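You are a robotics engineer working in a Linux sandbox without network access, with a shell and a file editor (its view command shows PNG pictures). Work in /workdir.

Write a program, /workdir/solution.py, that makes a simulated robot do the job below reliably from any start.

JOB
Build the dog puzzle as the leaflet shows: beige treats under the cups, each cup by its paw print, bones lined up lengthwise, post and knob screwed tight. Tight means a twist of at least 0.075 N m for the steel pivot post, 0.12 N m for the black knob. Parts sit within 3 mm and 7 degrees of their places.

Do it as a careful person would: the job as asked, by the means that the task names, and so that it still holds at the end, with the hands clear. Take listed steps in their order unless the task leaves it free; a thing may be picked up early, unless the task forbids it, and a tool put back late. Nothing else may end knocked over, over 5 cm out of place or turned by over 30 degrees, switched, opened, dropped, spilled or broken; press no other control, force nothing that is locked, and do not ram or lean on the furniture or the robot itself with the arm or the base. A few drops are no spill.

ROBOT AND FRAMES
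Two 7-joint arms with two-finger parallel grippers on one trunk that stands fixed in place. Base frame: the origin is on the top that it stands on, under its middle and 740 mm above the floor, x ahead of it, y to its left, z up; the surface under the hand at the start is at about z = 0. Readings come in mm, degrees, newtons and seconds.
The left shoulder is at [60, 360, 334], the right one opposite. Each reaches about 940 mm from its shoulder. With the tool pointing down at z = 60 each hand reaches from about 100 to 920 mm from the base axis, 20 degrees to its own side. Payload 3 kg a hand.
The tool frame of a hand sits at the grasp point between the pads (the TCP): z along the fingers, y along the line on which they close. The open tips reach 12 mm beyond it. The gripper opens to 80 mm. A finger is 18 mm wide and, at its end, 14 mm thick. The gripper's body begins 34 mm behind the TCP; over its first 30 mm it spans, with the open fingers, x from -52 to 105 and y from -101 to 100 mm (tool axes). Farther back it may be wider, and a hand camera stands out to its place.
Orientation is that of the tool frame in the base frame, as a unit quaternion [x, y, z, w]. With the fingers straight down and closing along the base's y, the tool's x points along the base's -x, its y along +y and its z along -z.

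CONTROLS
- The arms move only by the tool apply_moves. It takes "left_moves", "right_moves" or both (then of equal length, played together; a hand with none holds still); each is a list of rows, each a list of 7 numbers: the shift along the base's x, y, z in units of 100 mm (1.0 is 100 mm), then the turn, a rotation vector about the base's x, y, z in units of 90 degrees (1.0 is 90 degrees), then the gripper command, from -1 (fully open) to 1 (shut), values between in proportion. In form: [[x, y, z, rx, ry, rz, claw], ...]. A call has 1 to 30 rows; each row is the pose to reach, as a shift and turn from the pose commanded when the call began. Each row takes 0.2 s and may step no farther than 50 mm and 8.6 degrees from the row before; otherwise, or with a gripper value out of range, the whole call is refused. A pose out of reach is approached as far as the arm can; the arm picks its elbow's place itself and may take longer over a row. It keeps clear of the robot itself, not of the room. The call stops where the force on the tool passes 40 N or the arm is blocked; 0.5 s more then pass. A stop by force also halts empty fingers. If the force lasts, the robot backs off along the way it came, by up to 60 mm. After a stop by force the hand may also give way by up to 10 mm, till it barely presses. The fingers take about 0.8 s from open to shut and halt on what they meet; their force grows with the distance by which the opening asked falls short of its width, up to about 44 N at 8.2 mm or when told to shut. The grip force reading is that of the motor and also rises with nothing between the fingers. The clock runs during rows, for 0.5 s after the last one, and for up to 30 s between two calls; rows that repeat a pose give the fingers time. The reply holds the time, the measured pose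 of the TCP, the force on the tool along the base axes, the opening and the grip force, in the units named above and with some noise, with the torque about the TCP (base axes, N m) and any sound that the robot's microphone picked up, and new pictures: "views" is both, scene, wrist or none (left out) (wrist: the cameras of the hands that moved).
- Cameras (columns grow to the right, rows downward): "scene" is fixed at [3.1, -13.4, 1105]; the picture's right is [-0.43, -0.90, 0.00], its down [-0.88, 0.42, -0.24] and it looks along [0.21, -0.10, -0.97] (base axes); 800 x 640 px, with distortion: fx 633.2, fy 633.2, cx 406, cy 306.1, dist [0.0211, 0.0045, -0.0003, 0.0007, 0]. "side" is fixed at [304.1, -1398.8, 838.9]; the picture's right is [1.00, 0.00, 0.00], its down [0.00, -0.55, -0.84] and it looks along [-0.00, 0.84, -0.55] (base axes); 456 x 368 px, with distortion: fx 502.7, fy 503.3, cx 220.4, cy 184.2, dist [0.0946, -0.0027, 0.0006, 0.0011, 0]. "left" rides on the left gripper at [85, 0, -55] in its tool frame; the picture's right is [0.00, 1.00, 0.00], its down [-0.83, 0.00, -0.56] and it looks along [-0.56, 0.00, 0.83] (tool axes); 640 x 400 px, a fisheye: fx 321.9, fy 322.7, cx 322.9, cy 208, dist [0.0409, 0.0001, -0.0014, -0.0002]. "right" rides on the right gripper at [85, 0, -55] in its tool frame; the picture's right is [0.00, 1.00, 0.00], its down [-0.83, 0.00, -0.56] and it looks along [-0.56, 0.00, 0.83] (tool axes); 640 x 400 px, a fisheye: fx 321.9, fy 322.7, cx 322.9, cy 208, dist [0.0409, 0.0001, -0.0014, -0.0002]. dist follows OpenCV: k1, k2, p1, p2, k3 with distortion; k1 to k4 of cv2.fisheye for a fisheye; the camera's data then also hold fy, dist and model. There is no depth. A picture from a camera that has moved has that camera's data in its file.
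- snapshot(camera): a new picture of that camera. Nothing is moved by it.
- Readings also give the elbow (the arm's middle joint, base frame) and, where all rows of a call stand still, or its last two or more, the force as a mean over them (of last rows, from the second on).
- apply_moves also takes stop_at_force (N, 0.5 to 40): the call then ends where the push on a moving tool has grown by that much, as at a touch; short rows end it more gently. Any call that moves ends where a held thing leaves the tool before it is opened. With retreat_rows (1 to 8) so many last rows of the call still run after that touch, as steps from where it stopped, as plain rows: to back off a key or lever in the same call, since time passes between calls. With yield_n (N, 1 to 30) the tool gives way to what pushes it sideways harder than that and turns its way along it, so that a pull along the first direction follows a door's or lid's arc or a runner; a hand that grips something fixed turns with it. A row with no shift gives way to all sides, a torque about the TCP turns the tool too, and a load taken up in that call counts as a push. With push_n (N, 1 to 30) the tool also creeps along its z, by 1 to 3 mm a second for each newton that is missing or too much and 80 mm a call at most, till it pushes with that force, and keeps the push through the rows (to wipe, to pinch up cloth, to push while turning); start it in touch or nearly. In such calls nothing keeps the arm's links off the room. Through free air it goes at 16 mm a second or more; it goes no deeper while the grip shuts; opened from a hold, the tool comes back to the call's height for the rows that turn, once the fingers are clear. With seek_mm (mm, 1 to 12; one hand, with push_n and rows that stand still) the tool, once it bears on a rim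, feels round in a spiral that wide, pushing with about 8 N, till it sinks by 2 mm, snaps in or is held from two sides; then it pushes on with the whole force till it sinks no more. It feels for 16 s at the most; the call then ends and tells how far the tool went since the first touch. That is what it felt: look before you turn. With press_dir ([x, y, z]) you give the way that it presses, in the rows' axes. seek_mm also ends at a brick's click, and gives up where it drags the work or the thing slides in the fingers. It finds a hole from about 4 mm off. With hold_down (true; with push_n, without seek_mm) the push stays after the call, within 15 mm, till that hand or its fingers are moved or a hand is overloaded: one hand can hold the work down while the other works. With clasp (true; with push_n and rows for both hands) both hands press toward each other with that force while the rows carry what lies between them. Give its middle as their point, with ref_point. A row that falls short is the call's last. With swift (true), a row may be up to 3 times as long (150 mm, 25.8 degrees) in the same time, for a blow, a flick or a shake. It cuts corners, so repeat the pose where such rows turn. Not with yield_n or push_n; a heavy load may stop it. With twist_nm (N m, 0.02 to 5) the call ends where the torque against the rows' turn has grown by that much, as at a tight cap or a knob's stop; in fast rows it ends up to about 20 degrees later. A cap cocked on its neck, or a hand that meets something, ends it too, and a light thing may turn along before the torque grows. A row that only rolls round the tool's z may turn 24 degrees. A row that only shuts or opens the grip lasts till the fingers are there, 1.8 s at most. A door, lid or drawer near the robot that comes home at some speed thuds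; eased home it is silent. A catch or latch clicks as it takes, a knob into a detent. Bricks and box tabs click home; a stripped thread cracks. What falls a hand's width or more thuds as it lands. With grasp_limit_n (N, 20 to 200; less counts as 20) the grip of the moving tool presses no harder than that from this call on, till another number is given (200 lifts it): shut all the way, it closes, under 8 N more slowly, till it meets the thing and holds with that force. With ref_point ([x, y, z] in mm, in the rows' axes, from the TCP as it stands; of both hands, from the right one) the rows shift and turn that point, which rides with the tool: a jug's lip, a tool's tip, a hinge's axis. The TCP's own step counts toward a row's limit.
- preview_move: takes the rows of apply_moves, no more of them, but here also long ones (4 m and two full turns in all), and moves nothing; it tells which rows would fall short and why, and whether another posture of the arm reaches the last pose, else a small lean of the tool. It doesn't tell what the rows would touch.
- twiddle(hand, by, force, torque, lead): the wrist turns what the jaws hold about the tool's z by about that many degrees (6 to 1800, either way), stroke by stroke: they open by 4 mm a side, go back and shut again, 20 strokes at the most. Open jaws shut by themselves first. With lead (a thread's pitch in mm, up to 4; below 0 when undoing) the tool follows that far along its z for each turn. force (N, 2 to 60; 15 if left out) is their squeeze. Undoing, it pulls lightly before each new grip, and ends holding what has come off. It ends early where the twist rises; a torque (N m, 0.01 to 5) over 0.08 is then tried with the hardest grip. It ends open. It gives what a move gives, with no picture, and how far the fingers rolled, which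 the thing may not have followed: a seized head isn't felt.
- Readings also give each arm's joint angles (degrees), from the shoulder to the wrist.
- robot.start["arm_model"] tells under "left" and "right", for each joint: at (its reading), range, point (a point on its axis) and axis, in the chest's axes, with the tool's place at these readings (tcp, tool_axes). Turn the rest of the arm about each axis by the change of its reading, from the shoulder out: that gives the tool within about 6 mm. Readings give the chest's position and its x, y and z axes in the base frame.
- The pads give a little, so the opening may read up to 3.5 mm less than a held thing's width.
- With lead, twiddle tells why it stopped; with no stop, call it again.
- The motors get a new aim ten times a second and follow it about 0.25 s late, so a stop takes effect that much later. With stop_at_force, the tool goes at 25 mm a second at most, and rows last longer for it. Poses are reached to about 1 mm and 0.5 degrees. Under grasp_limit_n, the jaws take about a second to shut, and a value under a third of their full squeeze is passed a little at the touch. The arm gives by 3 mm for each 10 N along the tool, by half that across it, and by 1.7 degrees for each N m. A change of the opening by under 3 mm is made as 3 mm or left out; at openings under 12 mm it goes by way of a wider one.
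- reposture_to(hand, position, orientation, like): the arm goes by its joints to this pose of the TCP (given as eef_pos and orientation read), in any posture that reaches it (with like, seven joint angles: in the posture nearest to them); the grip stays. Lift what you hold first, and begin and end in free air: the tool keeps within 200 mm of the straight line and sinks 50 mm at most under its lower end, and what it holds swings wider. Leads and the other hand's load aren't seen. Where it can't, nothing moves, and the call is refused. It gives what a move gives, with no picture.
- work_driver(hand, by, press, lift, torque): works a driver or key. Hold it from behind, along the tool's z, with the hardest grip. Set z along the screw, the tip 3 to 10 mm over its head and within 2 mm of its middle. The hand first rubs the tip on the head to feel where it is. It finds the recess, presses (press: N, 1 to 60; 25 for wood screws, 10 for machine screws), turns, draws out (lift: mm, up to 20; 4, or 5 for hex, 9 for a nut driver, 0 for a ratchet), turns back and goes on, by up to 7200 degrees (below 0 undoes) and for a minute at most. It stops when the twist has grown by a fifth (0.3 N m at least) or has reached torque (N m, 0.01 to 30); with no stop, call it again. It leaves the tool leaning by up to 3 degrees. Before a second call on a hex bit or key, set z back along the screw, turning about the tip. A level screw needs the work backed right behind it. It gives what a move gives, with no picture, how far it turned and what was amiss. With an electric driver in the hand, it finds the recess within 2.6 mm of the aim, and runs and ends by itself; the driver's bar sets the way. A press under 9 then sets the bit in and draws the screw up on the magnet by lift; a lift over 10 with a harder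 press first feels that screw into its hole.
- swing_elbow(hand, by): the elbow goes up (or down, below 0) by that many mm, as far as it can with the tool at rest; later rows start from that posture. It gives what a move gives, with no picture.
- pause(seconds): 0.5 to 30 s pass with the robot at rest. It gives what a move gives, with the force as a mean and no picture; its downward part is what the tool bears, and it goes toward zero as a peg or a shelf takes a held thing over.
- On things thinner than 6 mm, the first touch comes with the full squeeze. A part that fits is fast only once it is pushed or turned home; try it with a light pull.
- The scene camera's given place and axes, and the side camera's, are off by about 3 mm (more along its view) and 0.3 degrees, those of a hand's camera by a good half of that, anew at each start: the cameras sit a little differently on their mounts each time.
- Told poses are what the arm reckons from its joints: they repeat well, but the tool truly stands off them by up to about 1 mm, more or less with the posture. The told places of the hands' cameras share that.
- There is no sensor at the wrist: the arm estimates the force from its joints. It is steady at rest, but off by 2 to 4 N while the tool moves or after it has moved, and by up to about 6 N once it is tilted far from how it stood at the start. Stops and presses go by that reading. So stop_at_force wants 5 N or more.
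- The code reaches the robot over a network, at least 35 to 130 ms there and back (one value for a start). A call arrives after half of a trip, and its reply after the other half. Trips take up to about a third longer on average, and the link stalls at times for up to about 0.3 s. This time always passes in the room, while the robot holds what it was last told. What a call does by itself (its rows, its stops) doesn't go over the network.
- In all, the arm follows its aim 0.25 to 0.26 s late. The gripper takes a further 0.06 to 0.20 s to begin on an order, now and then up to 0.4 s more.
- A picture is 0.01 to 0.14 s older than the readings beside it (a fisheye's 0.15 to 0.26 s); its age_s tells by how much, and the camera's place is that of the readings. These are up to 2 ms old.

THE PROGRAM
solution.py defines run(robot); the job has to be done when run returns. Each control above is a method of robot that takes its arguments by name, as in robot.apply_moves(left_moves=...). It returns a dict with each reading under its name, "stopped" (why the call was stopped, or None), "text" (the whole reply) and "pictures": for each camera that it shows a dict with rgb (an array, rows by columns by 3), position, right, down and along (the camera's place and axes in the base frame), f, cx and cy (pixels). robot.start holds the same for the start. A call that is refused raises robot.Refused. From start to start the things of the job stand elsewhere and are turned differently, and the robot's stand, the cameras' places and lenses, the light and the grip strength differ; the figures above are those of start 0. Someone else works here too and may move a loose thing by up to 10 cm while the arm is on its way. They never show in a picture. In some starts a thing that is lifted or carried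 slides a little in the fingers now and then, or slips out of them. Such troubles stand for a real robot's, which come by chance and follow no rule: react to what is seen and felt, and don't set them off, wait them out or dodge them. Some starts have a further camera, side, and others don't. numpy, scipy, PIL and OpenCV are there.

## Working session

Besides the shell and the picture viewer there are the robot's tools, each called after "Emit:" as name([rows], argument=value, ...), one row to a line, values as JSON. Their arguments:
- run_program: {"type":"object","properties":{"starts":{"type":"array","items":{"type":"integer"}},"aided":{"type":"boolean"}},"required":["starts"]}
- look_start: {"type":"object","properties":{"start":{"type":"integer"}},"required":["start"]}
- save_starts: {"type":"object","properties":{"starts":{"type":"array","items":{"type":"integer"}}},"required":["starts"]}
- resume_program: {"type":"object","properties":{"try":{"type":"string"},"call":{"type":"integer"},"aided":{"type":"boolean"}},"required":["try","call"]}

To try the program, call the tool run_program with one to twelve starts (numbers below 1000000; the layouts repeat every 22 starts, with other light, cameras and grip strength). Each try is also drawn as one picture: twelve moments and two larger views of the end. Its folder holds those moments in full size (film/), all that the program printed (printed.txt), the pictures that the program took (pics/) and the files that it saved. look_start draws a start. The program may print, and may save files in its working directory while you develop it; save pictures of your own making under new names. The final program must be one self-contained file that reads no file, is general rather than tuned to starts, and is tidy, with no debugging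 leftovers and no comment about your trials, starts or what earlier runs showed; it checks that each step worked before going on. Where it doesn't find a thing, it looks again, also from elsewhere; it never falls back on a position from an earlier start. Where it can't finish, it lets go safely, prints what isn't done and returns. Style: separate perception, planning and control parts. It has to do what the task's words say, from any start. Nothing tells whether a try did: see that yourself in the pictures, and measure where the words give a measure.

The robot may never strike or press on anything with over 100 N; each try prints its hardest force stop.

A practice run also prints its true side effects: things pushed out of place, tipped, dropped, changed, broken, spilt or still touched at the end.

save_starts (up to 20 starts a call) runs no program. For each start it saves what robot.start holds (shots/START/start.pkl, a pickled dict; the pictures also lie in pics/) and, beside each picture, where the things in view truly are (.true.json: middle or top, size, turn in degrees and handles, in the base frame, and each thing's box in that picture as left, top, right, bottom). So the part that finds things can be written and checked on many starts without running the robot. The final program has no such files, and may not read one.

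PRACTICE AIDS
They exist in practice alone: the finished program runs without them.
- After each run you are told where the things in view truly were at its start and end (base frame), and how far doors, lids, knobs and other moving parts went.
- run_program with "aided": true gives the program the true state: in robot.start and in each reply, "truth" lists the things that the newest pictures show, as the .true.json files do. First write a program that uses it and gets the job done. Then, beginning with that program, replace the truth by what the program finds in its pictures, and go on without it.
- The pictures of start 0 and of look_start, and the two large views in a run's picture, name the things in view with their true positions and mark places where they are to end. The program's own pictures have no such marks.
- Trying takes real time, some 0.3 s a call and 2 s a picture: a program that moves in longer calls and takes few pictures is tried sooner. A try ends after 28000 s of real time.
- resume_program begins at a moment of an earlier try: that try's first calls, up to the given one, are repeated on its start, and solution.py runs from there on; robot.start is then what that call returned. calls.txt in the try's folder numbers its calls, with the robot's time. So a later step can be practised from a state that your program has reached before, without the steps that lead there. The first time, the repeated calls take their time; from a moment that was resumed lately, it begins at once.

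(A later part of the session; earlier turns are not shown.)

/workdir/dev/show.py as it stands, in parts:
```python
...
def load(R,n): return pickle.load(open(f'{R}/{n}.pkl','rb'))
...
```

Emit:
run_program(starts=[124,131,139,146,153,133,138,143,150,152,136,141], aided=true)

```text
start 124: the program ran to its end; ended at 953 s after 377 calls; force stops 0; side effects: none; picture: runs/031_start124/film.png
truly, at the start (base frame, mm): puzzle board middle [321.0, -222.0, 15.0], turned -87.0 degrees; beige dog treat middle [128.0, -30.0, 8.0], turned 141.0 degrees; red hiding cup middle [386.0, 220.0, 26.0], turned 109.0 degrees; beige dog treat middle [201.0, 8.0, 8.0], turned -27.0 degrees; blue hiding cup middle [163.0, 113.0, 26.0], turned 33.0 degrees; beige dog treat middle [169.0, -85.0, 8.0], turned -173.0 degrees; yellow hiding cup middle [498.0, -168.0, 26.0], turned 177.0 degrees; beige dog treat middle [260.0, 4.0, 8.0], turned 14.0 degrees; green hiding cup middle [504.0, 37.0, 26.0], turned 149.0 degrees; orange treat bone middle [151.0, -487.0, 11.0], turned 130.0 degrees; brown dog treat middle [471.0, -101.0, 8.0], turned -86.0 degrees; brown dog treat middle [398.0, 12.0, 8.0], turned 78.0 degrees; teal treat bone middle [298.0, -499.0, 11.0], turned -118.0 degrees; brown dog treat middle [570.0, -153.0, 8.0], turned 37.0 degrees; brown dog treat middle [492.0, 144.0, 8.0], turned -13.0 degrees; white cover bone middle [463.0, -462.0, 8.0], turned -5.0 degrees
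truly, at the end (base frame, mm): puzzle board middle [320.0, -223.0, 15.0], turned -87.0 degrees; beige dog treat middle [285.0, -348.0, 22.0], turned 159.0 degrees; red hiding cup middle [270.0, -104.0, 49.0], turned 68.0 degrees; beige dog treat middle [369.0, -342.0, 22.0], turned -53.0 degrees; blue hiding cup middle [354.0, -98.0, 49.0], turned 6.0 degrees; beige dog treat middle [272.0, -103.0, 22.0], turned -164.0 degrees; yellow hiding cup middle [286.0, -348.0, 49.0], turned 135.0 degrees; beige dog treat middle [355.0, -98.0, 22.0], turned 2.0 degrees; green hiding cup middle [370.0, -342.0, 49.0], turned -178.0 degrees; orange treat bone middle [321.0, -222.0, 56.0], turned 94.0 degrees; brown dog treat middle [318.0, -171.0, 56.0], turned -127.0 degrees; brown dog treat middle [319.0, -171.0, 77.0], turned 81.0 degrees; teal treat bone middle [321.0, -223.0, 77.0], turned 93.0 degrees; brown dog treat middle [324.0, -271.0, 57.0], turned 99.0 degrees; brown dog treat middle [323.0, -274.0, 78.0], turned -25.0 degrees; white cover bone middle [321.0, -222.0, 95.0], turned 93.0 degrees

start 131: the program ran to its end; ended at 627 s after 264 calls; force stops 0; side effects: none; picture: runs/031_start131/film.png
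truly, at the start (base frame, mm): puzzle board middle [303.0, -211.0, 15.0], turned -100.0 degrees; beige dog treat middle [121.0, -50.0, 8.0], turned -70.0 degrees; red hiding cup middle [362.0, 225.0, 26.0], turned 112.0 degrees; beige dog treat middle [243.0, 51.0, 8.0], turned -114.0 degrees; blue hiding cup middle [278.0, 200.0, 26.0], turned 109.0 degrees; beige dog treat middle [370.0, -6.0, 8.0], turned -98.0 degrees; yellow hiding cup middle [568.0, -120.0, 26.0], turned -97.0 degrees; beige dog treat middle [222.0, 98.0, 8.0], turned -82.0 degrees; green hiding cup middle [554.0, 146.0, 26.0], turned -76.0 degrees; orange treat bone middle [132.0, -530.0, 11.0], turned 5.0 degrees; brown dog treat middle [439.0, 15.0, 8.0], turned -114.0 degrees; brown dog treat middle [315.0, 120.0, 8.0], turned 168.0 degrees; teal treat bone middle [276.0, -510.0, 11.0], turned -108.0 degrees; brown dog treat middle [567.0, 30.0, 8.0], turned -27.0 degrees; brown dog treat middle [424.0, 104.0, 8.0], turned 52.0 degrees; white cover bone middle [447.0, -526.0, 8.0], turned -1.0 degrees
truly, at the end (base frame, mm): puzzle board middle [303.0, -211.0, 15.0], turned -100.0 degrees; red hiding cup middle [282.0, -83.0, 49.0], turned 87.0 degrees; beige dog treat middle [363.0, -97.0, 22.0], turned -156.0 degrees; blue hiding cup middle [366.0, -98.0, 49.0], turned 144.0 degrees; beige dog treat middle [282.0, -83.0, 22.0], turned -107.0 degrees; yellow hiding cup middle [242.0, -324.0, 49.0], turned -169.0 degrees; green hiding cup middle [323.0, -338.0, 49.0], turned -71.0 degrees; orange treat bone middle [132.0, -530.0, 11.0], turned 5.0 degrees; brown dog treat middle [439.0, 15.0, 8.0], turned -114.0 degrees; brown dog treat middle [315.0, 120.0, 8.0], turned 168.0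 degrees; teal treat bone middle [276.0, -510.0, 11.0], turned -108.0 degrees; brown dog treat middle [567.0, 30.0, 8.0], turned -27.0 degrees; brown dog treat middle [424.0, 104.0, 8.0], turned 52.0 degrees; white cover bone middle [447.0, -526.0, 8.0], turned -1.0 degrees; grey spacer middle [303.0, -210.0, 38.0], turned 83.0 degrees; brass collar middle [514.0, -233.0, 8.0], turned 111.0 degrees
the part slipped out of the fingers
the right arm has no clear way
the right arm has no clear way
the right arm has no clear way
the right arm has no clear way
no arm can take the orange bone where it lies
no arm can take the orange bone where it lies
Not done: orange bone, brown treat, brown treat, teal bone, brown treat, brown treat, white bone, collar, knob

start 139: the program ran to its end; ended at 908 s after 364 calls; force stops 0; side effects: none; picture: runs/031_start139/film.png
truly, at the start (base frame, mm): puzzle board middle [286.0, -121.0, 15.0], turned -83.0 degrees; beige dog treat middle [206.0, 158.0, 8.0], turned 178.0 degrees; red hiding cup middle [319.0, 327.0, 26.0], turned -21.0 degrees; beige dog treat middle [250.0, 236.0, 8.0], turned -174.0 degrees; blue hiding cup middle [147.0, 216.0, 26.0], turned 173.0 degrees; beige dog treat middle [291.0, 84.0, 8.0], turned -115.0 degrees; yellow hiding cup middle [440.0, -26.0, 26.0], turned -77.0 degrees; beige dog treat middle [431.0, 74.0, 8.0], turned -73.0 degrees; green hiding cup middle [528.0, 231.0, 26.0], turned -138.0 degrees; orange treat bone middle [181.0, -475.0, 11.0], turned 162.0 degrees; brown dog treat middle [241.0, 111.0, 8.0], turned -89.0 degrees; brown dog treat middle [344.0, 96.0, 8.0], turned -101.0 degrees; teal treat bone middle [340.0, -443.0, 11.0], turned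 -100.0 degrees; brown dog treat middle [496.0, 132.0, 8.0], turned 174.0 degrees; brown dog treat middle [300.0, 205.0, 8.0], turned -55.0 degrees; white cover bone middle [435.0, -436.0, 8.0], turned 85.0 degrees
truly, at the end (base frame, mm): puzzle board middle [286.0, -119.0, 15.0], turned -83.0 degrees; beige dog treat middle [258.0, -245.0, 22.0], turned -145.0 degrees; red hiding cup middle [231.0, -3.0, 49.0], turned 46.0 degrees; beige dog treat middle [343.0, -235.0, 22.0], turned -152.0 degrees; blue hiding cup middle [314.0, 7.0, 49.0], turned 165.0 degrees; beige dog treat middle [229.0, -2.0, 22.0], turned -108.0 degrees; yellow hiding cup middle [258.0, -246.0, 49.0], turned -86.0 degrees; beige dog treat middle [313.0, 7.0, 22.0], turned -51.0 degrees; green hiding cup middle [342.0, -236.0, 49.0], turned -146.0 degrees; orange treat bone middle [286.0, -120.0, 56.0], turned 97.0 degrees; brown dog treat middle [292.0, -170.0, 57.0], turned -158.0 degrees; brown dog treat middle [281.0, -69.0, 56.0], turned -93.0 degrees; teal treat bone middle [286.0, -119.0, 77.0], turned 97.0 degrees; brown dog treat middle [291.0, -169.0, 78.0], turned 150.0 degrees; brown dog treat middle [280.0, -69.0, 77.0], turned -48.0 degrees; white cover bone middle [286.0, -119.0, 95.0], turned 97.0 degrees
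the right arm has no clear way

start 146: the program ran to its end; ended at 988 s after 380 calls; force stops 0; side effects: none; picture: runs/031_start146/film.png
truly, at the start (base frame, mm): puzzle board middle [321.0, -222.0, 15.0], turned -87.0 degrees; beige dog treat middle [128.0, -30.0, 8.0], turned 141.0 degrees; red hiding cup middle [386.0, 220.0, 26.0], turned 109.0 degrees; beige dog treat middle [201.0, 8.0, 8.0], turned -27.0 degrees; blue hiding cup middle [163.0, 113.0, 26.0], turned 33.0 degrees; beige dog treat middle [169.0, -85.0, 8.0], turned -173.0 degrees; yellow hiding cup middle [498.0, -168.0, 26.0], turned 177.0 degrees; beige dog treat middle [260.0, 4.0, 8.0], turned 14.0 degrees; green hiding cup middle [504.0, 37.0, 26.0], turned 149.0 degrees; orange treat bone middle [151.0, -487.0, 11.0], turned 130.0 degrees; brown dog treat middle [471.0, -101.0, 8.0], turned -86.0 degrees; brown dog treat middle [398.0, 12.0, 8.0], turned 78.0 degrees; teal treat bone middle [298.0, -499.0, 11.0], turned -118.0 degrees; brown dog treat middle [570.0, -153.0, 8.0], turned 37.0 degrees; brown dog treat middle [492.0, 144.0, 8.0], turned -13.0 degrees; white cover bone middle [463.0, -462.0, 8.0], turned -5.0 degrees
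truly, at the end (base frame, mm): puzzle board middle [320.0, -223.0, 15.0], turned -87.0 degrees; beige dog treat middle [369.0, -343.0, 22.0], turned 174.0 degrees; red hiding cup middle [271.0, -103.0, 49.0], turned 67.0 degrees; beige dog treat middle [355.0, -99.0, 22.0], turned -38.0 degrees; blue hiding cup middle [355.0, -99.0, 49.0], turned -9.0 degrees; beige dog treat middle [285.0, -348.0, 22.0], turned 130.0 degrees; yellow hiding cup middle [286.0, -347.0, 49.0], turned 135.0 degrees; beige dog treat middle [272.0, -104.0, 22.0], turned 3.0 degrees; green hiding cup middle [370.0, -342.0, 49.0], turned -178.0 degrees; orange treat bone middle [320.0, -223.0, 56.0], turned 93.0 degrees; brown dog treat middle [317.0, -173.0, 56.0], turned 172.0 degrees; brown dog treat middle [317.0, -172.0, 77.0], turned 81.0 degrees; teal treat bone middle [319.0, -223.0, 77.0], turned 93.0 degrees; brown dog treat middle [324.0, -274.0, 57.0], turned 99.0 degrees; brown dog treat middle [322.0, -273.0, 78.0], turned -25.0 degrees; white cover bone middle [320.0, -223.0, 95.0], turned 93.0 degrees

start 153: the program ran to its end; ended at 1037 s after 405 calls; force stops 0; side effects: none; picture: runs/031_start153/film.png
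truly, at the start (base frame, mm): puzzle board middle [303.0, -211.0, 15.0], turned -100.0 degrees; beige dog treat middle [121.0, -50.0, 8.0], turned -70.0 degrees; red hiding cup middle [362.0, 225.0, 26.0], turned 112.0 degrees; beige dog treat middle [243.0, 52.0, 8.0], turned -114.0 degrees; blue hiding cup middle [278.0, 200.0, 26.0], turned 109.0 degrees; beige dog treat middle [370.0, -6.0, 8.0], turned -98.0 degrees; yellow hiding cup middle [568.0, -120.0, 26.0], turned -97.0 degrees; beige dog treat middle [222.0, 98.0, 8.0], turned -82.0 degrees; green hiding cup middle [554.0, 146.0, 26.0], turned -76.0 degrees; orange treat bone middle [132.0, -530.0, 11.0], turned 5.0 degrees; brown dog treat middle [439.0, 15.0, 8.0], turned -114.0 degrees; brown dog treat middle [315.0, 121.0, 8.0], turned 168.0 degrees; teal treat bone middle [276.0, -510.0, 11.0], turned -108.0 degrees; brown dog treat middle [567.0, 30.0, 8.0], turned -27.0 degrees; brown dog treat middle [424.0, 104.0, 8.0], turned 52.0 degrees; white cover bone middle [447.0, -526.0, 8.0], turned -1.0 degrees
truly, at the end (base frame, mm): puzzle board middle [302.0, -216.0, 15.0], turned -100.0 degrees; beige dog treat middle [239.0, -328.0, 22.0], turned -80.0 degrees; red hiding cup middle [282.0, -88.0, 49.0], turned 27.0 degrees; beige dog treat middle [366.0, -105.0, 22.0], turned -155.0 degrees; blue hiding cup middle [365.0, -103.0, 49.0], turned 54.0 degrees; beige dog treat middle [283.0, -87.0, 22.0], turned -108.0 degrees; yellow hiding cup middle [239.0, -328.0, 49.0], turned -170.0 degrees; beige dog treat middle [321.0, -344.0, 22.0], turned 22.0 degrees; green hiding cup middle [321.0, -342.0, 49.0], turned -175.0 degrees; orange treat bone middle [301.0, -215.0, 56.0], turned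 -100.0 degrees; brown dog treat middle [310.0, -165.0, 56.0], turned -169.0 degrees; brown dog treat middle [293.0, -264.0, 57.0], turned -142.0 degrees; teal treat bone middle [302.0, -216.0, 77.0], turned 80.0 degrees; brown dog treat middle [293.0, -265.0, 78.0], turned -37.0 degrees; brown dog treat middle [310.0, -166.0, 77.0], turned -4.0 degrees; white cover bone middle [302.0, -216.0, 95.0], turned 79.0 degrees
the right arm has no clear way
the orange bone doesn't go in

start 133: the program ran to its end; ended at 993 s after 394 calls; force stops 0; side effects: none; picture: runs/031_start133/film.png
truly, at the start (base frame, mm): puzzle board middle [279.0, -220.0, 15.0], turned -95.0 degrees; beige dog treat middle [160.0, 55.0, 8.0], turned 12.0 degrees; red hiding cup middle [317.0, 238.0, 26.0], turned -97.0 degrees; beige dog treat middle [166.0, 4.0, 8.0], turned 159.0 degrees; blue hiding cup middle [125.0, 117.0, 26.0], turned -77.0 degrees; beige dog treat middle [264.0, -12.0, 8.0], turned -146.0 degrees; yellow hiding cup middle [479.0, -77.0, 26.0], turned -14.0 degrees; beige dog treat middle [255.0, 98.0, 8.0], turned -68.0 degrees; green hiding cup middle [626.0, 59.0, 26.0], turned 128.0 degrees; orange treat bone middle [150.0, -521.0, 11.0], turned 31.0 degrees; brown dog treat middle [358.0, 42.0, 8.0], turned -84.0 degrees; brown dog treat middle [377.0, 143.0, 8.0], turned 88.0 degrees; teal treat bone middle [338.0, -493.0, 11.0], turned -98.0 degrees; brown dog treat middle [470.0, 5.0, 8.0], turned -148.0 degrees; brown dog treat middle [500.0, 74.0, 8.0], turned 145.0 degrees; white cover bone middle [448.0, -507.0, 8.0], turned -68.0 degrees
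truly, at the end (base frame, mm): puzzle board middle [278.0, -219.0, 15.0], turned -95.0 degrees; beige dog treat middle [225.0, -337.0, 22.0], turned 36.0 degrees; red hiding cup middle [248.0, -93.0, 49.0], turned -177.0 degrees; beige dog treat middle [332.0, -101.0, 22.0], turned 154.0 degrees; blue hiding cup middle [81.0, 43.0, 26.0], turned -77.0 degrees; beige dog treat middle [248.0, -93.0, 22.0], turned -152.0 degrees; yellow hiding cup middle [225.0, -336.0, 49.0], turned -94.0 degrees; beige dog treat middle [308.0, -345.0, 22.0], turned 3.0 degrees; green hiding cup middle [309.0, -344.0, 49.0], turned 49.0 degrees; orange treat bone middle [278.0, -219.0, 56.0], turned 84.0 degrees; brown dog treat middle [282.0, -168.0, 56.0], turned -135.0 degrees; brown dog treat middle [282.0, -168.0, 77.0], turned 23.0 degrees; teal treat bone middle [278.0, -218.0, 77.0], turned 85.0 degrees; brown dog treat middle [274.0, -268.0, 57.0], turned -79.0 degrees; brown dog treat middle [275.0, -269.0, 78.0], turned 81.0 degrees; white cover bone middle [279.0, -219.0, 95.0], turned -95.0 degrees
the blue cup isn't between the fingers
the blue cup isn't between the fingers
the blue cup isn't between the fingers
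the blue cup isn't between the fingers
the blue cup isn't between the fingers
the blue cup isn't between the fingers

start 138: the program ran to its end; ended at 1022 s after 484 calls; force stops 0; side effects: none; picture: runs/031_start138/film.png
truly, at the start (base frame, mm): puzzle board middle [285.0, -228.0, 15.0], turned -80.0 degrees; beige dog treat middle [180.0, 18.0, 8.0], turned -89.0 degrees; red hiding cup middle [328.0, 164.0, 26.0], turned -161.0 degrees; beige dog treat middle [372.0, -23.0, 8.0], turned 85.0 degrees; blue hiding cup middle [184.0, 182.0, 26.0], turned -113.0 degrees; beige dog treat middle [383.0, 45.0, 8.0], turned -89.0 degrees; yellow hiding cup middle [442.0, -249.0, 26.0], turned -15.0 degrees; beige dog treat middle [256.0, 15.0, 8.0], turned -114.0 degrees; green hiding cup middle [413.0, 233.0, 26.0], turned 114.0 degrees; orange treat bone middle [111.0, -509.0, 11.0], turned -126.0 degrees; brown dog treat middle [436.0, -24.0, 8.0], turned -36.0 degrees; brown dog treat middle [342.0, 100.0, 8.0], turned -99.0 degrees; teal treat bone middle [286.0, -523.0, 11.0], turned -99.0 degrees; brown dog treat middle [487.0, -176.0, 8.0], turned 107.0 degrees; brown dog treat middle [477.0, 27.0, 8.0], turned 28.0 degrees; white cover bone middle [452.0, -482.0, 8.0], turned 24.0 degrees
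truly, at the end (base frame, mm): puzzle board middle [285.0, -227.0, 15.0], turned -80.0 degrees; beige dog treat middle [264.0, -354.0, 22.0], turned -124.0 degrees; red hiding cup middle [222.0, -114.0, 49.0], turned 178.0 degrees; beige dog treat middle [306.0, -100.0, 22.0], turned 80.0 degrees; blue hiding cup middle [306.0, -99.0, 49.0], turned -104.0 degrees; beige dog treat middle [348.0, -340.0, 22.0], turned 178.0 degrees; yellow hiding cup middle [265.0, -354.0, 49.0], turned -50.0 degrees; beige dog treat middle [223.0, -114.0, 22.0], turned -117.0 degrees; green hiding cup middle [348.0, -340.0, 49.0], turned 4.0 degrees; orange treat bone middle [286.0, -227.0, 56.0], turned 100.0 degrees; brown dog treat middle [294.0, -276.0, 56.0], turned 35.0 degrees; brown dog treat middle [277.0, -178.0, 78.0], turned -151.0 degrees; teal treat bone middle [285.0, -227.0, 77.0], turned 100.0 degrees; brown dog treat middle [277.0, -176.0, 57.0], turned 56.0 degrees; brown dog treat middle [295.0, -277.0, 77.0], turned -20.0 degrees; white cover bone middle [286.0, -227.0, 95.0], turned 100.0 degrees
the right hand was held up on its way down
the left arm was stopped: stopped (left hand): the held thing left the tool; the commanded pose is now the measured one
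the knob doesn't come tight
the knob doesn't come tight
the knob doesn't come tight
the knob doesn't come tight
the knob doesn't come tight
the knob doesn't come tight
Not done: knob

start 143: the program ran to its end; ended at 684 s after 289 calls; force stops 0; side effects: none; picture: runs/031_start143/film.png
truly, at the start (base frame, mm): puzzle board middle [298.0, -208.0, 15.0], turned -91.0 degrees; beige dog treat middle [131.0, -45.0, 8.0], turned 70.0 degrees; red hiding cup middle [331.0, 187.0, 26.0], turned 28.0 degrees; beige dog treat middle [43.0, 71.0, 8.0], turned 13.0 degrees; blue hiding cup middle [222.0, 123.0, 26.0], turned 39.0 degrees; beige dog treat middle [169.0, 9.0, 8.0], turned -104.0 degrees; yellow hiding cup middle [438.0, -132.0, 26.0], turned -46.0 degrees; beige dog treat middle [222.0, 7.0, 8.0], turned -148.0 degrees; green hiding cup middle [519.0, 124.0, 26.0], turned -27.0 degrees; orange treat bone middle [189.0, -471.0, 11.0], turned 33.0 degrees; brown dog treat middle [432.0, -61.0, 8.0], turned -31.0 degrees; brown dog treat middle [475.0, 38.0, 8.0], turned 127.0 degrees; teal treat bone middle [314.0, -533.0, 11.0], turned -95.0 degrees; brown dog treat middle [327.0, 52.0, 8.0], turned -77.0 degrees; brown dog treat middle [366.0, 108.0, 8.0], turned -92.0 degrees; white cover bone middle [441.0, -531.0, 8.0], turned -77.0 degrees
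truly, at the end (base frame, mm): puzzle board middle [298.0, -208.0, 15.0], turned -91.0 degrees; beige dog treat middle [254.0, -330.0, 22.0], turned 100.0 degrees; red hiding cup middle [258.0, -85.0, 49.0], turned 57.0 degrees; beige dog treat middle [338.0, -331.0, 22.0], turned 11.0 degrees; blue hiding cup middle [342.0, -86.0, 49.0], turned -6.0 degrees; beige dog treat middle [342.0, -87.0, 22.0], turned -101.0 degrees; yellow hiding cup middle [254.0, -329.0, 49.0], turned -107.0 degrees; beige dog treat middle [257.0, -85.0, 22.0], turned -167.0 degrees; green hiding cup middle [576.0, 294.0, 19.0], turned 11.0 degrees; orange treat bone middle [189.0, -471.0, 11.0], turned 33.0 degrees; brown dog treat middle [432.0, -61.0, 8.0], turned -31.0 degrees; brown dog treat middle [475.0, 38.0, 8.0], turned 127.0 degrees; teal treat bone middle [314.0, -533.0, 11.0], turned -95.0 degrees; brown dog treat middle [327.0, 52.0, 8.0], turned -77.0 degrees; brown dog treat middle [366.0, 108.0, 8.0], turned -92.0 degrees; white cover bone middle [441.0, -531.0, 8.0], turned -77.0 degrees
the green cup isn't between the fingers
the left arm was stopped: stopped (left hand): the held thing left the tool; the commanded pose is now the measured one
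the left arm was stopped: stopped (left hand): the held thing left the tool; the commanded pose is now the measured one
the green cup isn't between the fingers
the green cup isn't between the fingers
the green cup isn't between the fingers
the right arm has no clear way
the right arm has no clear way
the right arm has no clear way
no arm can take the orange bone where it lies
no arm can take the orange bone where it lies
no arm can take the orange bone where it lies
Not done: orange bone, brown treat, brown treat, teal bone, brown treat, brown treat, white bone, collar, knob

start 150: the program ran to its end; ended at 932 s after 348 calls; force stops 0; side effects: none; picture: runs/031_start150/film.png
truly, at the start (base frame, mm): puzzle board middle [277.0, 81.0, 15.0], turned -78.0 degrees; beige dog treat middle [121.0, 184.0, 8.0], turned 136.0 degrees; red hiding cup middle [379.0, 490.0, 26.0], turned -176.0 degrees; beige dog treat middle [200.0, 409.0, 8.0], turned 171.0 degrees; blue hiding cup middle [252.0, 493.0, 26.0], turned -157.0 degrees; beige dog treat middle [290.0, 333.0, 8.0], turned -123.0 degrees; yellow hiding cup middle [513.0, 251.0, 26.0], turned -83.0 degrees; beige dog treat middle [352.0, 302.0, 8.0], turned -102.0 degrees; green hiding cup middle [547.0, 462.0, 26.0], turned 83.0 degrees; orange treat bone middle [178.0, -170.0, 11.0], turned -25.0 degrees; brown dog treat middle [401.0, 290.0, 8.0], turned 164.0 degrees; brown dog treat middle [242.0, 362.0, 8.0], turned -78.0 degrees; teal treat bone middle [344.0, -198.0, 11.0], turned -87.0 degrees; brown dog treat middle [406.0, 420.0, 8.0], turned -30.0 degrees; brown dog treat middle [312.0, 385.0, 8.0], turned -96.0 degrees; white cover bone middle [424.0, -190.0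, 8.0], turned -94.0 degrees
truly, at the end (base frame, mm): puzzle board middle [277.0, 81.0, 15.0], turned -78.0 degrees; red hiding cup middle [211.0, 192.0, 49.0], turned 166.0 degrees; beige dog treat middle [343.0, -29.0, 22.0], turned -154.0 degrees; blue hiding cup middle [293.0, 209.0, 49.0], turned -176.0 degrees; beige dog treat middle [293.0, 209.0, 22.0], turned -156.0 degrees; yellow hiding cup middle [261.0, -48.0, 49.0], turned -177.0 degrees; beige dog treat middle [211.0, 192.0, 22.0], turned -121.0 degrees; green hiding cup middle [342.0, -30.0, 49.0], turned -39.0 degrees; orange treat bone middle [277.0, 80.0, 55.0], turned -78.0 degrees; brown dog treat middle [265.0, 130.0, 57.0], turned 173.0 degrees; brown dog treat middle [287.0, 30.0, 77.0], turned -94.0 degrees; teal treat bone middle [276.0, 80.0, 76.0], turned -78.0 degrees; brown dog treat middle [266.0, 130.0, 78.0], turned 176.0 degrees; brown dog treat middle [287.0, 31.0, 56.0], turned -8.0 degrees; white cover bone middle [277.0, 80.0, 94.0], turned -78.0 degrees; grey spacer middle [277.0, 81.0, 38.0], turned 120.0 degrees
the knob isn't between the fingers

start 152: the program ran to its end; ended at 905 s after 355 calls; force stops 0; side effects: none; picture: runs/031_start152/film.png
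truly, at the start (base frame, mm): puzzle board middle [323.0, -21.0, 15.0], turned -92.0 degrees; beige dog treat middle [202.0, 205.0, 8.0], turned -115.0 degrees; red hiding cup middle [460.0, 469.0, 26.0], turned 16.0 degrees; beige dog treat middle [114.0, 224.0, 8.0], turned -20.0 degrees; blue hiding cup middle [348.0, 353.0, 26.0], turned 153.0 degrees; beige dog treat middle [282.0, 220.0, 8.0], turned -72.0 degrees; yellow hiding cup middle [458.0, 149.0, 26.0], turned -77.0 degrees; beige dog treat middle [178.0, 298.0, 8.0], turned -95.0 degrees; green hiding cup middle [566.0, 267.0, 26.0], turned 1.0 degrees; orange treat bone middle [179.0, -256.0, 11.0], turned 164.0 degrees; brown dog treat middle [385.0, 174.0, 8.0], turned 78.0 degrees; brown dog treat middle [340.0, 254.0, 8.0], turned 90.0 degrees; teal treat bone middle [310.0, -305.0, 11.0], turned -83.0 degrees; brown dog treat middle [572.0, 195.0, 8.0], turned -35.0 degrees; brown dog treat middle [435.0, 290.0, 8.0], turned -65.0 degrees; white cover bone middle [412.0, -300.0, 8.0], turned -110.0 degrees
truly, at the end (base frame, mm): puzzle board middle [323.0, -22.0, 15.0], turned -92.0 degrees; beige dog treat middle [371.0, 100.0, 22.0], turned -134.0 degrees; red hiding cup middle [286.0, 102.0, 49.0], turned -77.0 degrees; beige dog treat middle [276.0, -142.0, 22.0], turned 68.0 degrees; blue hiding cup middle [371.0, 99.0, 49.0], turned -165.0 degrees; beige dog treat middle [287.0, 103.0, 22.0], turned -89.0 degrees; yellow hiding cup middle [276.0, -141.0, 49.0], turned -155.0 degrees; beige dog treat middle [360.0, -145.0, 22.0], turned -157.0 degrees; green hiding cup middle [360.0, -145.0, 49.0], turned -76.0 degrees; orange treat bone middle [324.0, -21.0, 56.0], turned -92.0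 degrees; brown dog treat middle [325.0, 30.0, 57.0], turned -59.0 degrees; brown dog treat middle [322.0, -72.0, 56.0], turned -167.0 degrees; teal treat bone middle [323.0, -22.0, 77.0], turned -92.0 degrees; brown dog treat middle [321.0, -71.0, 77.0], turned -96.0 degrees; brown dog treat middle [325.0, 29.0, 78.0], turned -112.0 degrees; white cover bone middle [323.0, -21.0, 95.0], turned -92.0 degrees

start 136: the program ran to its end; ended at 1067 s after 395 calls; force stops 0; side effects: none; picture: runs/031_start136/film.png
truly, at the start (base frame, mm): puzzle board middle [257.0, 181.0, 15.0], turned 89.0 degrees; beige dog treat middle [188.0, 377.0, 8.0], turned 138.0 degrees; red hiding cup middle [318.0, 570.0, 26.0], turned -77.0 degrees; beige dog treat middle [149.0, 477.0, 8.0], turned -141.0 degrees; blue hiding cup middle [132.0, 587.0, 26.0], turned 16.0 degrees; beige dog treat middle [241.0, 419.0, 8.0], turned -47.0 degrees; yellow hiding cup middle [425.0, 359.0, 26.0], turned -111.0 degrees; beige dog treat middle [283.0, 480.0, 8.0], turned -108.0 degrees; green hiding cup middle [532.0, 568.0, 26.0], turned 165.0 degrees; orange treat bone middle [210.0, -105.0, 11.0], turned 80.0 degrees; brown dog treat middle [357.0, 391.0, 8.0], turned -80.0 degrees; brown dog treat middle [356.0, 439.0, 8.0], turned 144.0 degrees; teal treat bone middle [304.0, -137.0, 11.0], turned -98.0 degrees; brown dog treat middle [516.0, 343.0, 8.0], turned 75.0 degrees; brown dog treat middle [452.0, 542.0, 8.0], turned -93.0 degrees; white cover bone middle [434.0, -200.0, 8.0], turned -31.0 degrees
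truly, at the end (base frame, mm): puzzle board middle [259.0, 181.0, 15.0], turned 88.0 degrees; red hiding cup middle [297.0, 58.0, 49.0], turned 130.0 degrees; blue hiding cup middle [213.0, 60.0, 49.0], turned -91.0 degrees; beige dog treat middle [213.0, 61.0, 22.0], turned 27.0 degrees; yellow hiding cup middle [304.0, 301.0, 49.0], turned -63.0 degrees; beige dog treat middle [297.0, 58.0, 22.0], turned -128.0 degrees; green hiding cup middle [219.0, 304.0, 49.0], turned -167.0 degrees; orange treat bone middle [258.0, 181.0, 56.0], turned 88.0 degrees; brown dog treat middle [256.0, 131.0, 56.0], turned -52.0 degrees; brown dog treat middle [260.0, 232.0, 57.0], turned -24.0 degrees; teal treat bone middle [258.0, 181.0, 77.0], turned -91.0 degrees; brown dog treat middle [257.0, 131.0, 77.0], turned 132.0 degrees; brown dog treat middle [260.0, 232.0, 78.0], turned -168.0 degrees; white cover bone middle [259.0, 181.0, 95.0], turned 89.0 degrees; grey spacer middle [259.0, 182.0, 38.0], turned 2.0 degrees; brass collar middle [259.0, 182.0, 110.0], turned -29.0 degrees
the yellow cup doesn't go in

start 141: the program ran to its end; ended at 1079 s after 413 calls; force stops 0; side effects: none; picture: runs/031_start141/film.png
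truly, at the start (base frame, mm): puzzle board middle [284.0, 186.0, 15.0], turned 96.0 degrees; beige dog treat middle [165.0, 387.0, 8.0], turned -107.0 degrees; red hiding cup middle [351.0, 670.0, 26.0], turned 18.0 degrees; beige dog treat middle [314.0, 522.0, 8.0], turned 87.0 degrees; blue hiding cup middle [211.0, 555.0, 26.0], turned -111.0 degrees; beige dog treat middle [272.0, 395.0, 8.0], turned 32.0 degrees; yellow hiding cup middle [463.0, 346.0, 26.0], turned 100.0 degrees; beige dog treat middle [239.0, 448.0, 8.0], turned -70.0 degrees; green hiding cup middle [595.0, 529.0, 26.0], turned -156.0 degrees; orange treat bone middle [122.0, -106.0, 11.0], turned -98.0 degrees; brown dog treat middle [381.0, 392.0, 8.0], turned -105.0 degrees; brown dog treat middle [438.0, 451.0, 8.0], turned 166.0 degrees; teal treat bone middle [322.0, -114.0, 11.0], turned -111.0 degrees; brown dog treat middle [501.0, 463.0, 8.0], turned -94.0 degrees; brown dog treat middle [324.0, 441.0, 8.0], turned 28.0 degrees; white cover bone middle [431.0, -178.0, 8.0], turned -79.0 degrees
truly, at the end (base frame, mm): puzzle board middle [283.0, 178.0, 15.0], turned 96.0 degrees; beige dog treat middle [230.0, 295.0, 22.0], turned -87.0 degrees; red hiding cup middle [338.0, 61.0, 49.0], turned -51.0 degrees; beige dog treat middle [338.0, 62.0, 22.0], turned -88.0 degrees; blue hiding cup middle [254.0, 53.0, 49.0], turned -120.0 degrees; beige dog treat middle [256.0, 54.0, 22.0], turned -22.0 degrees; yellow hiding cup middle [314.0, 304.0, 49.0], turned 134.0 degrees; beige dog treat middle [314.0, 304.0, 22.0], turned -50.0 degrees; green hiding cup middle [230.0, 295.0, 49.0], turned -120.0 degrees; orange treat bone middle [283.0, 178.0, 56.0], turned -84.0 degrees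; brown dog treat middle [289.0, 127.0, 57.0], turned -174.0 degrees; brown dog treat middle [290.0, 126.0, 78.0], turned 65.0 degrees; teal treat bone middle [284.0, 178.0, 77.0], turned -84.0 degrees; brown dog treat middle [280.0, 228.0, 77.0], turned -43.0 degrees; brown dog treat middle [279.0, 229.0, 56.0], turned -115.0 degrees; white cover bone middle [284.0, 178.0, 95.0], turned -84.0 degrees
the white bone isn't between the fingers
```

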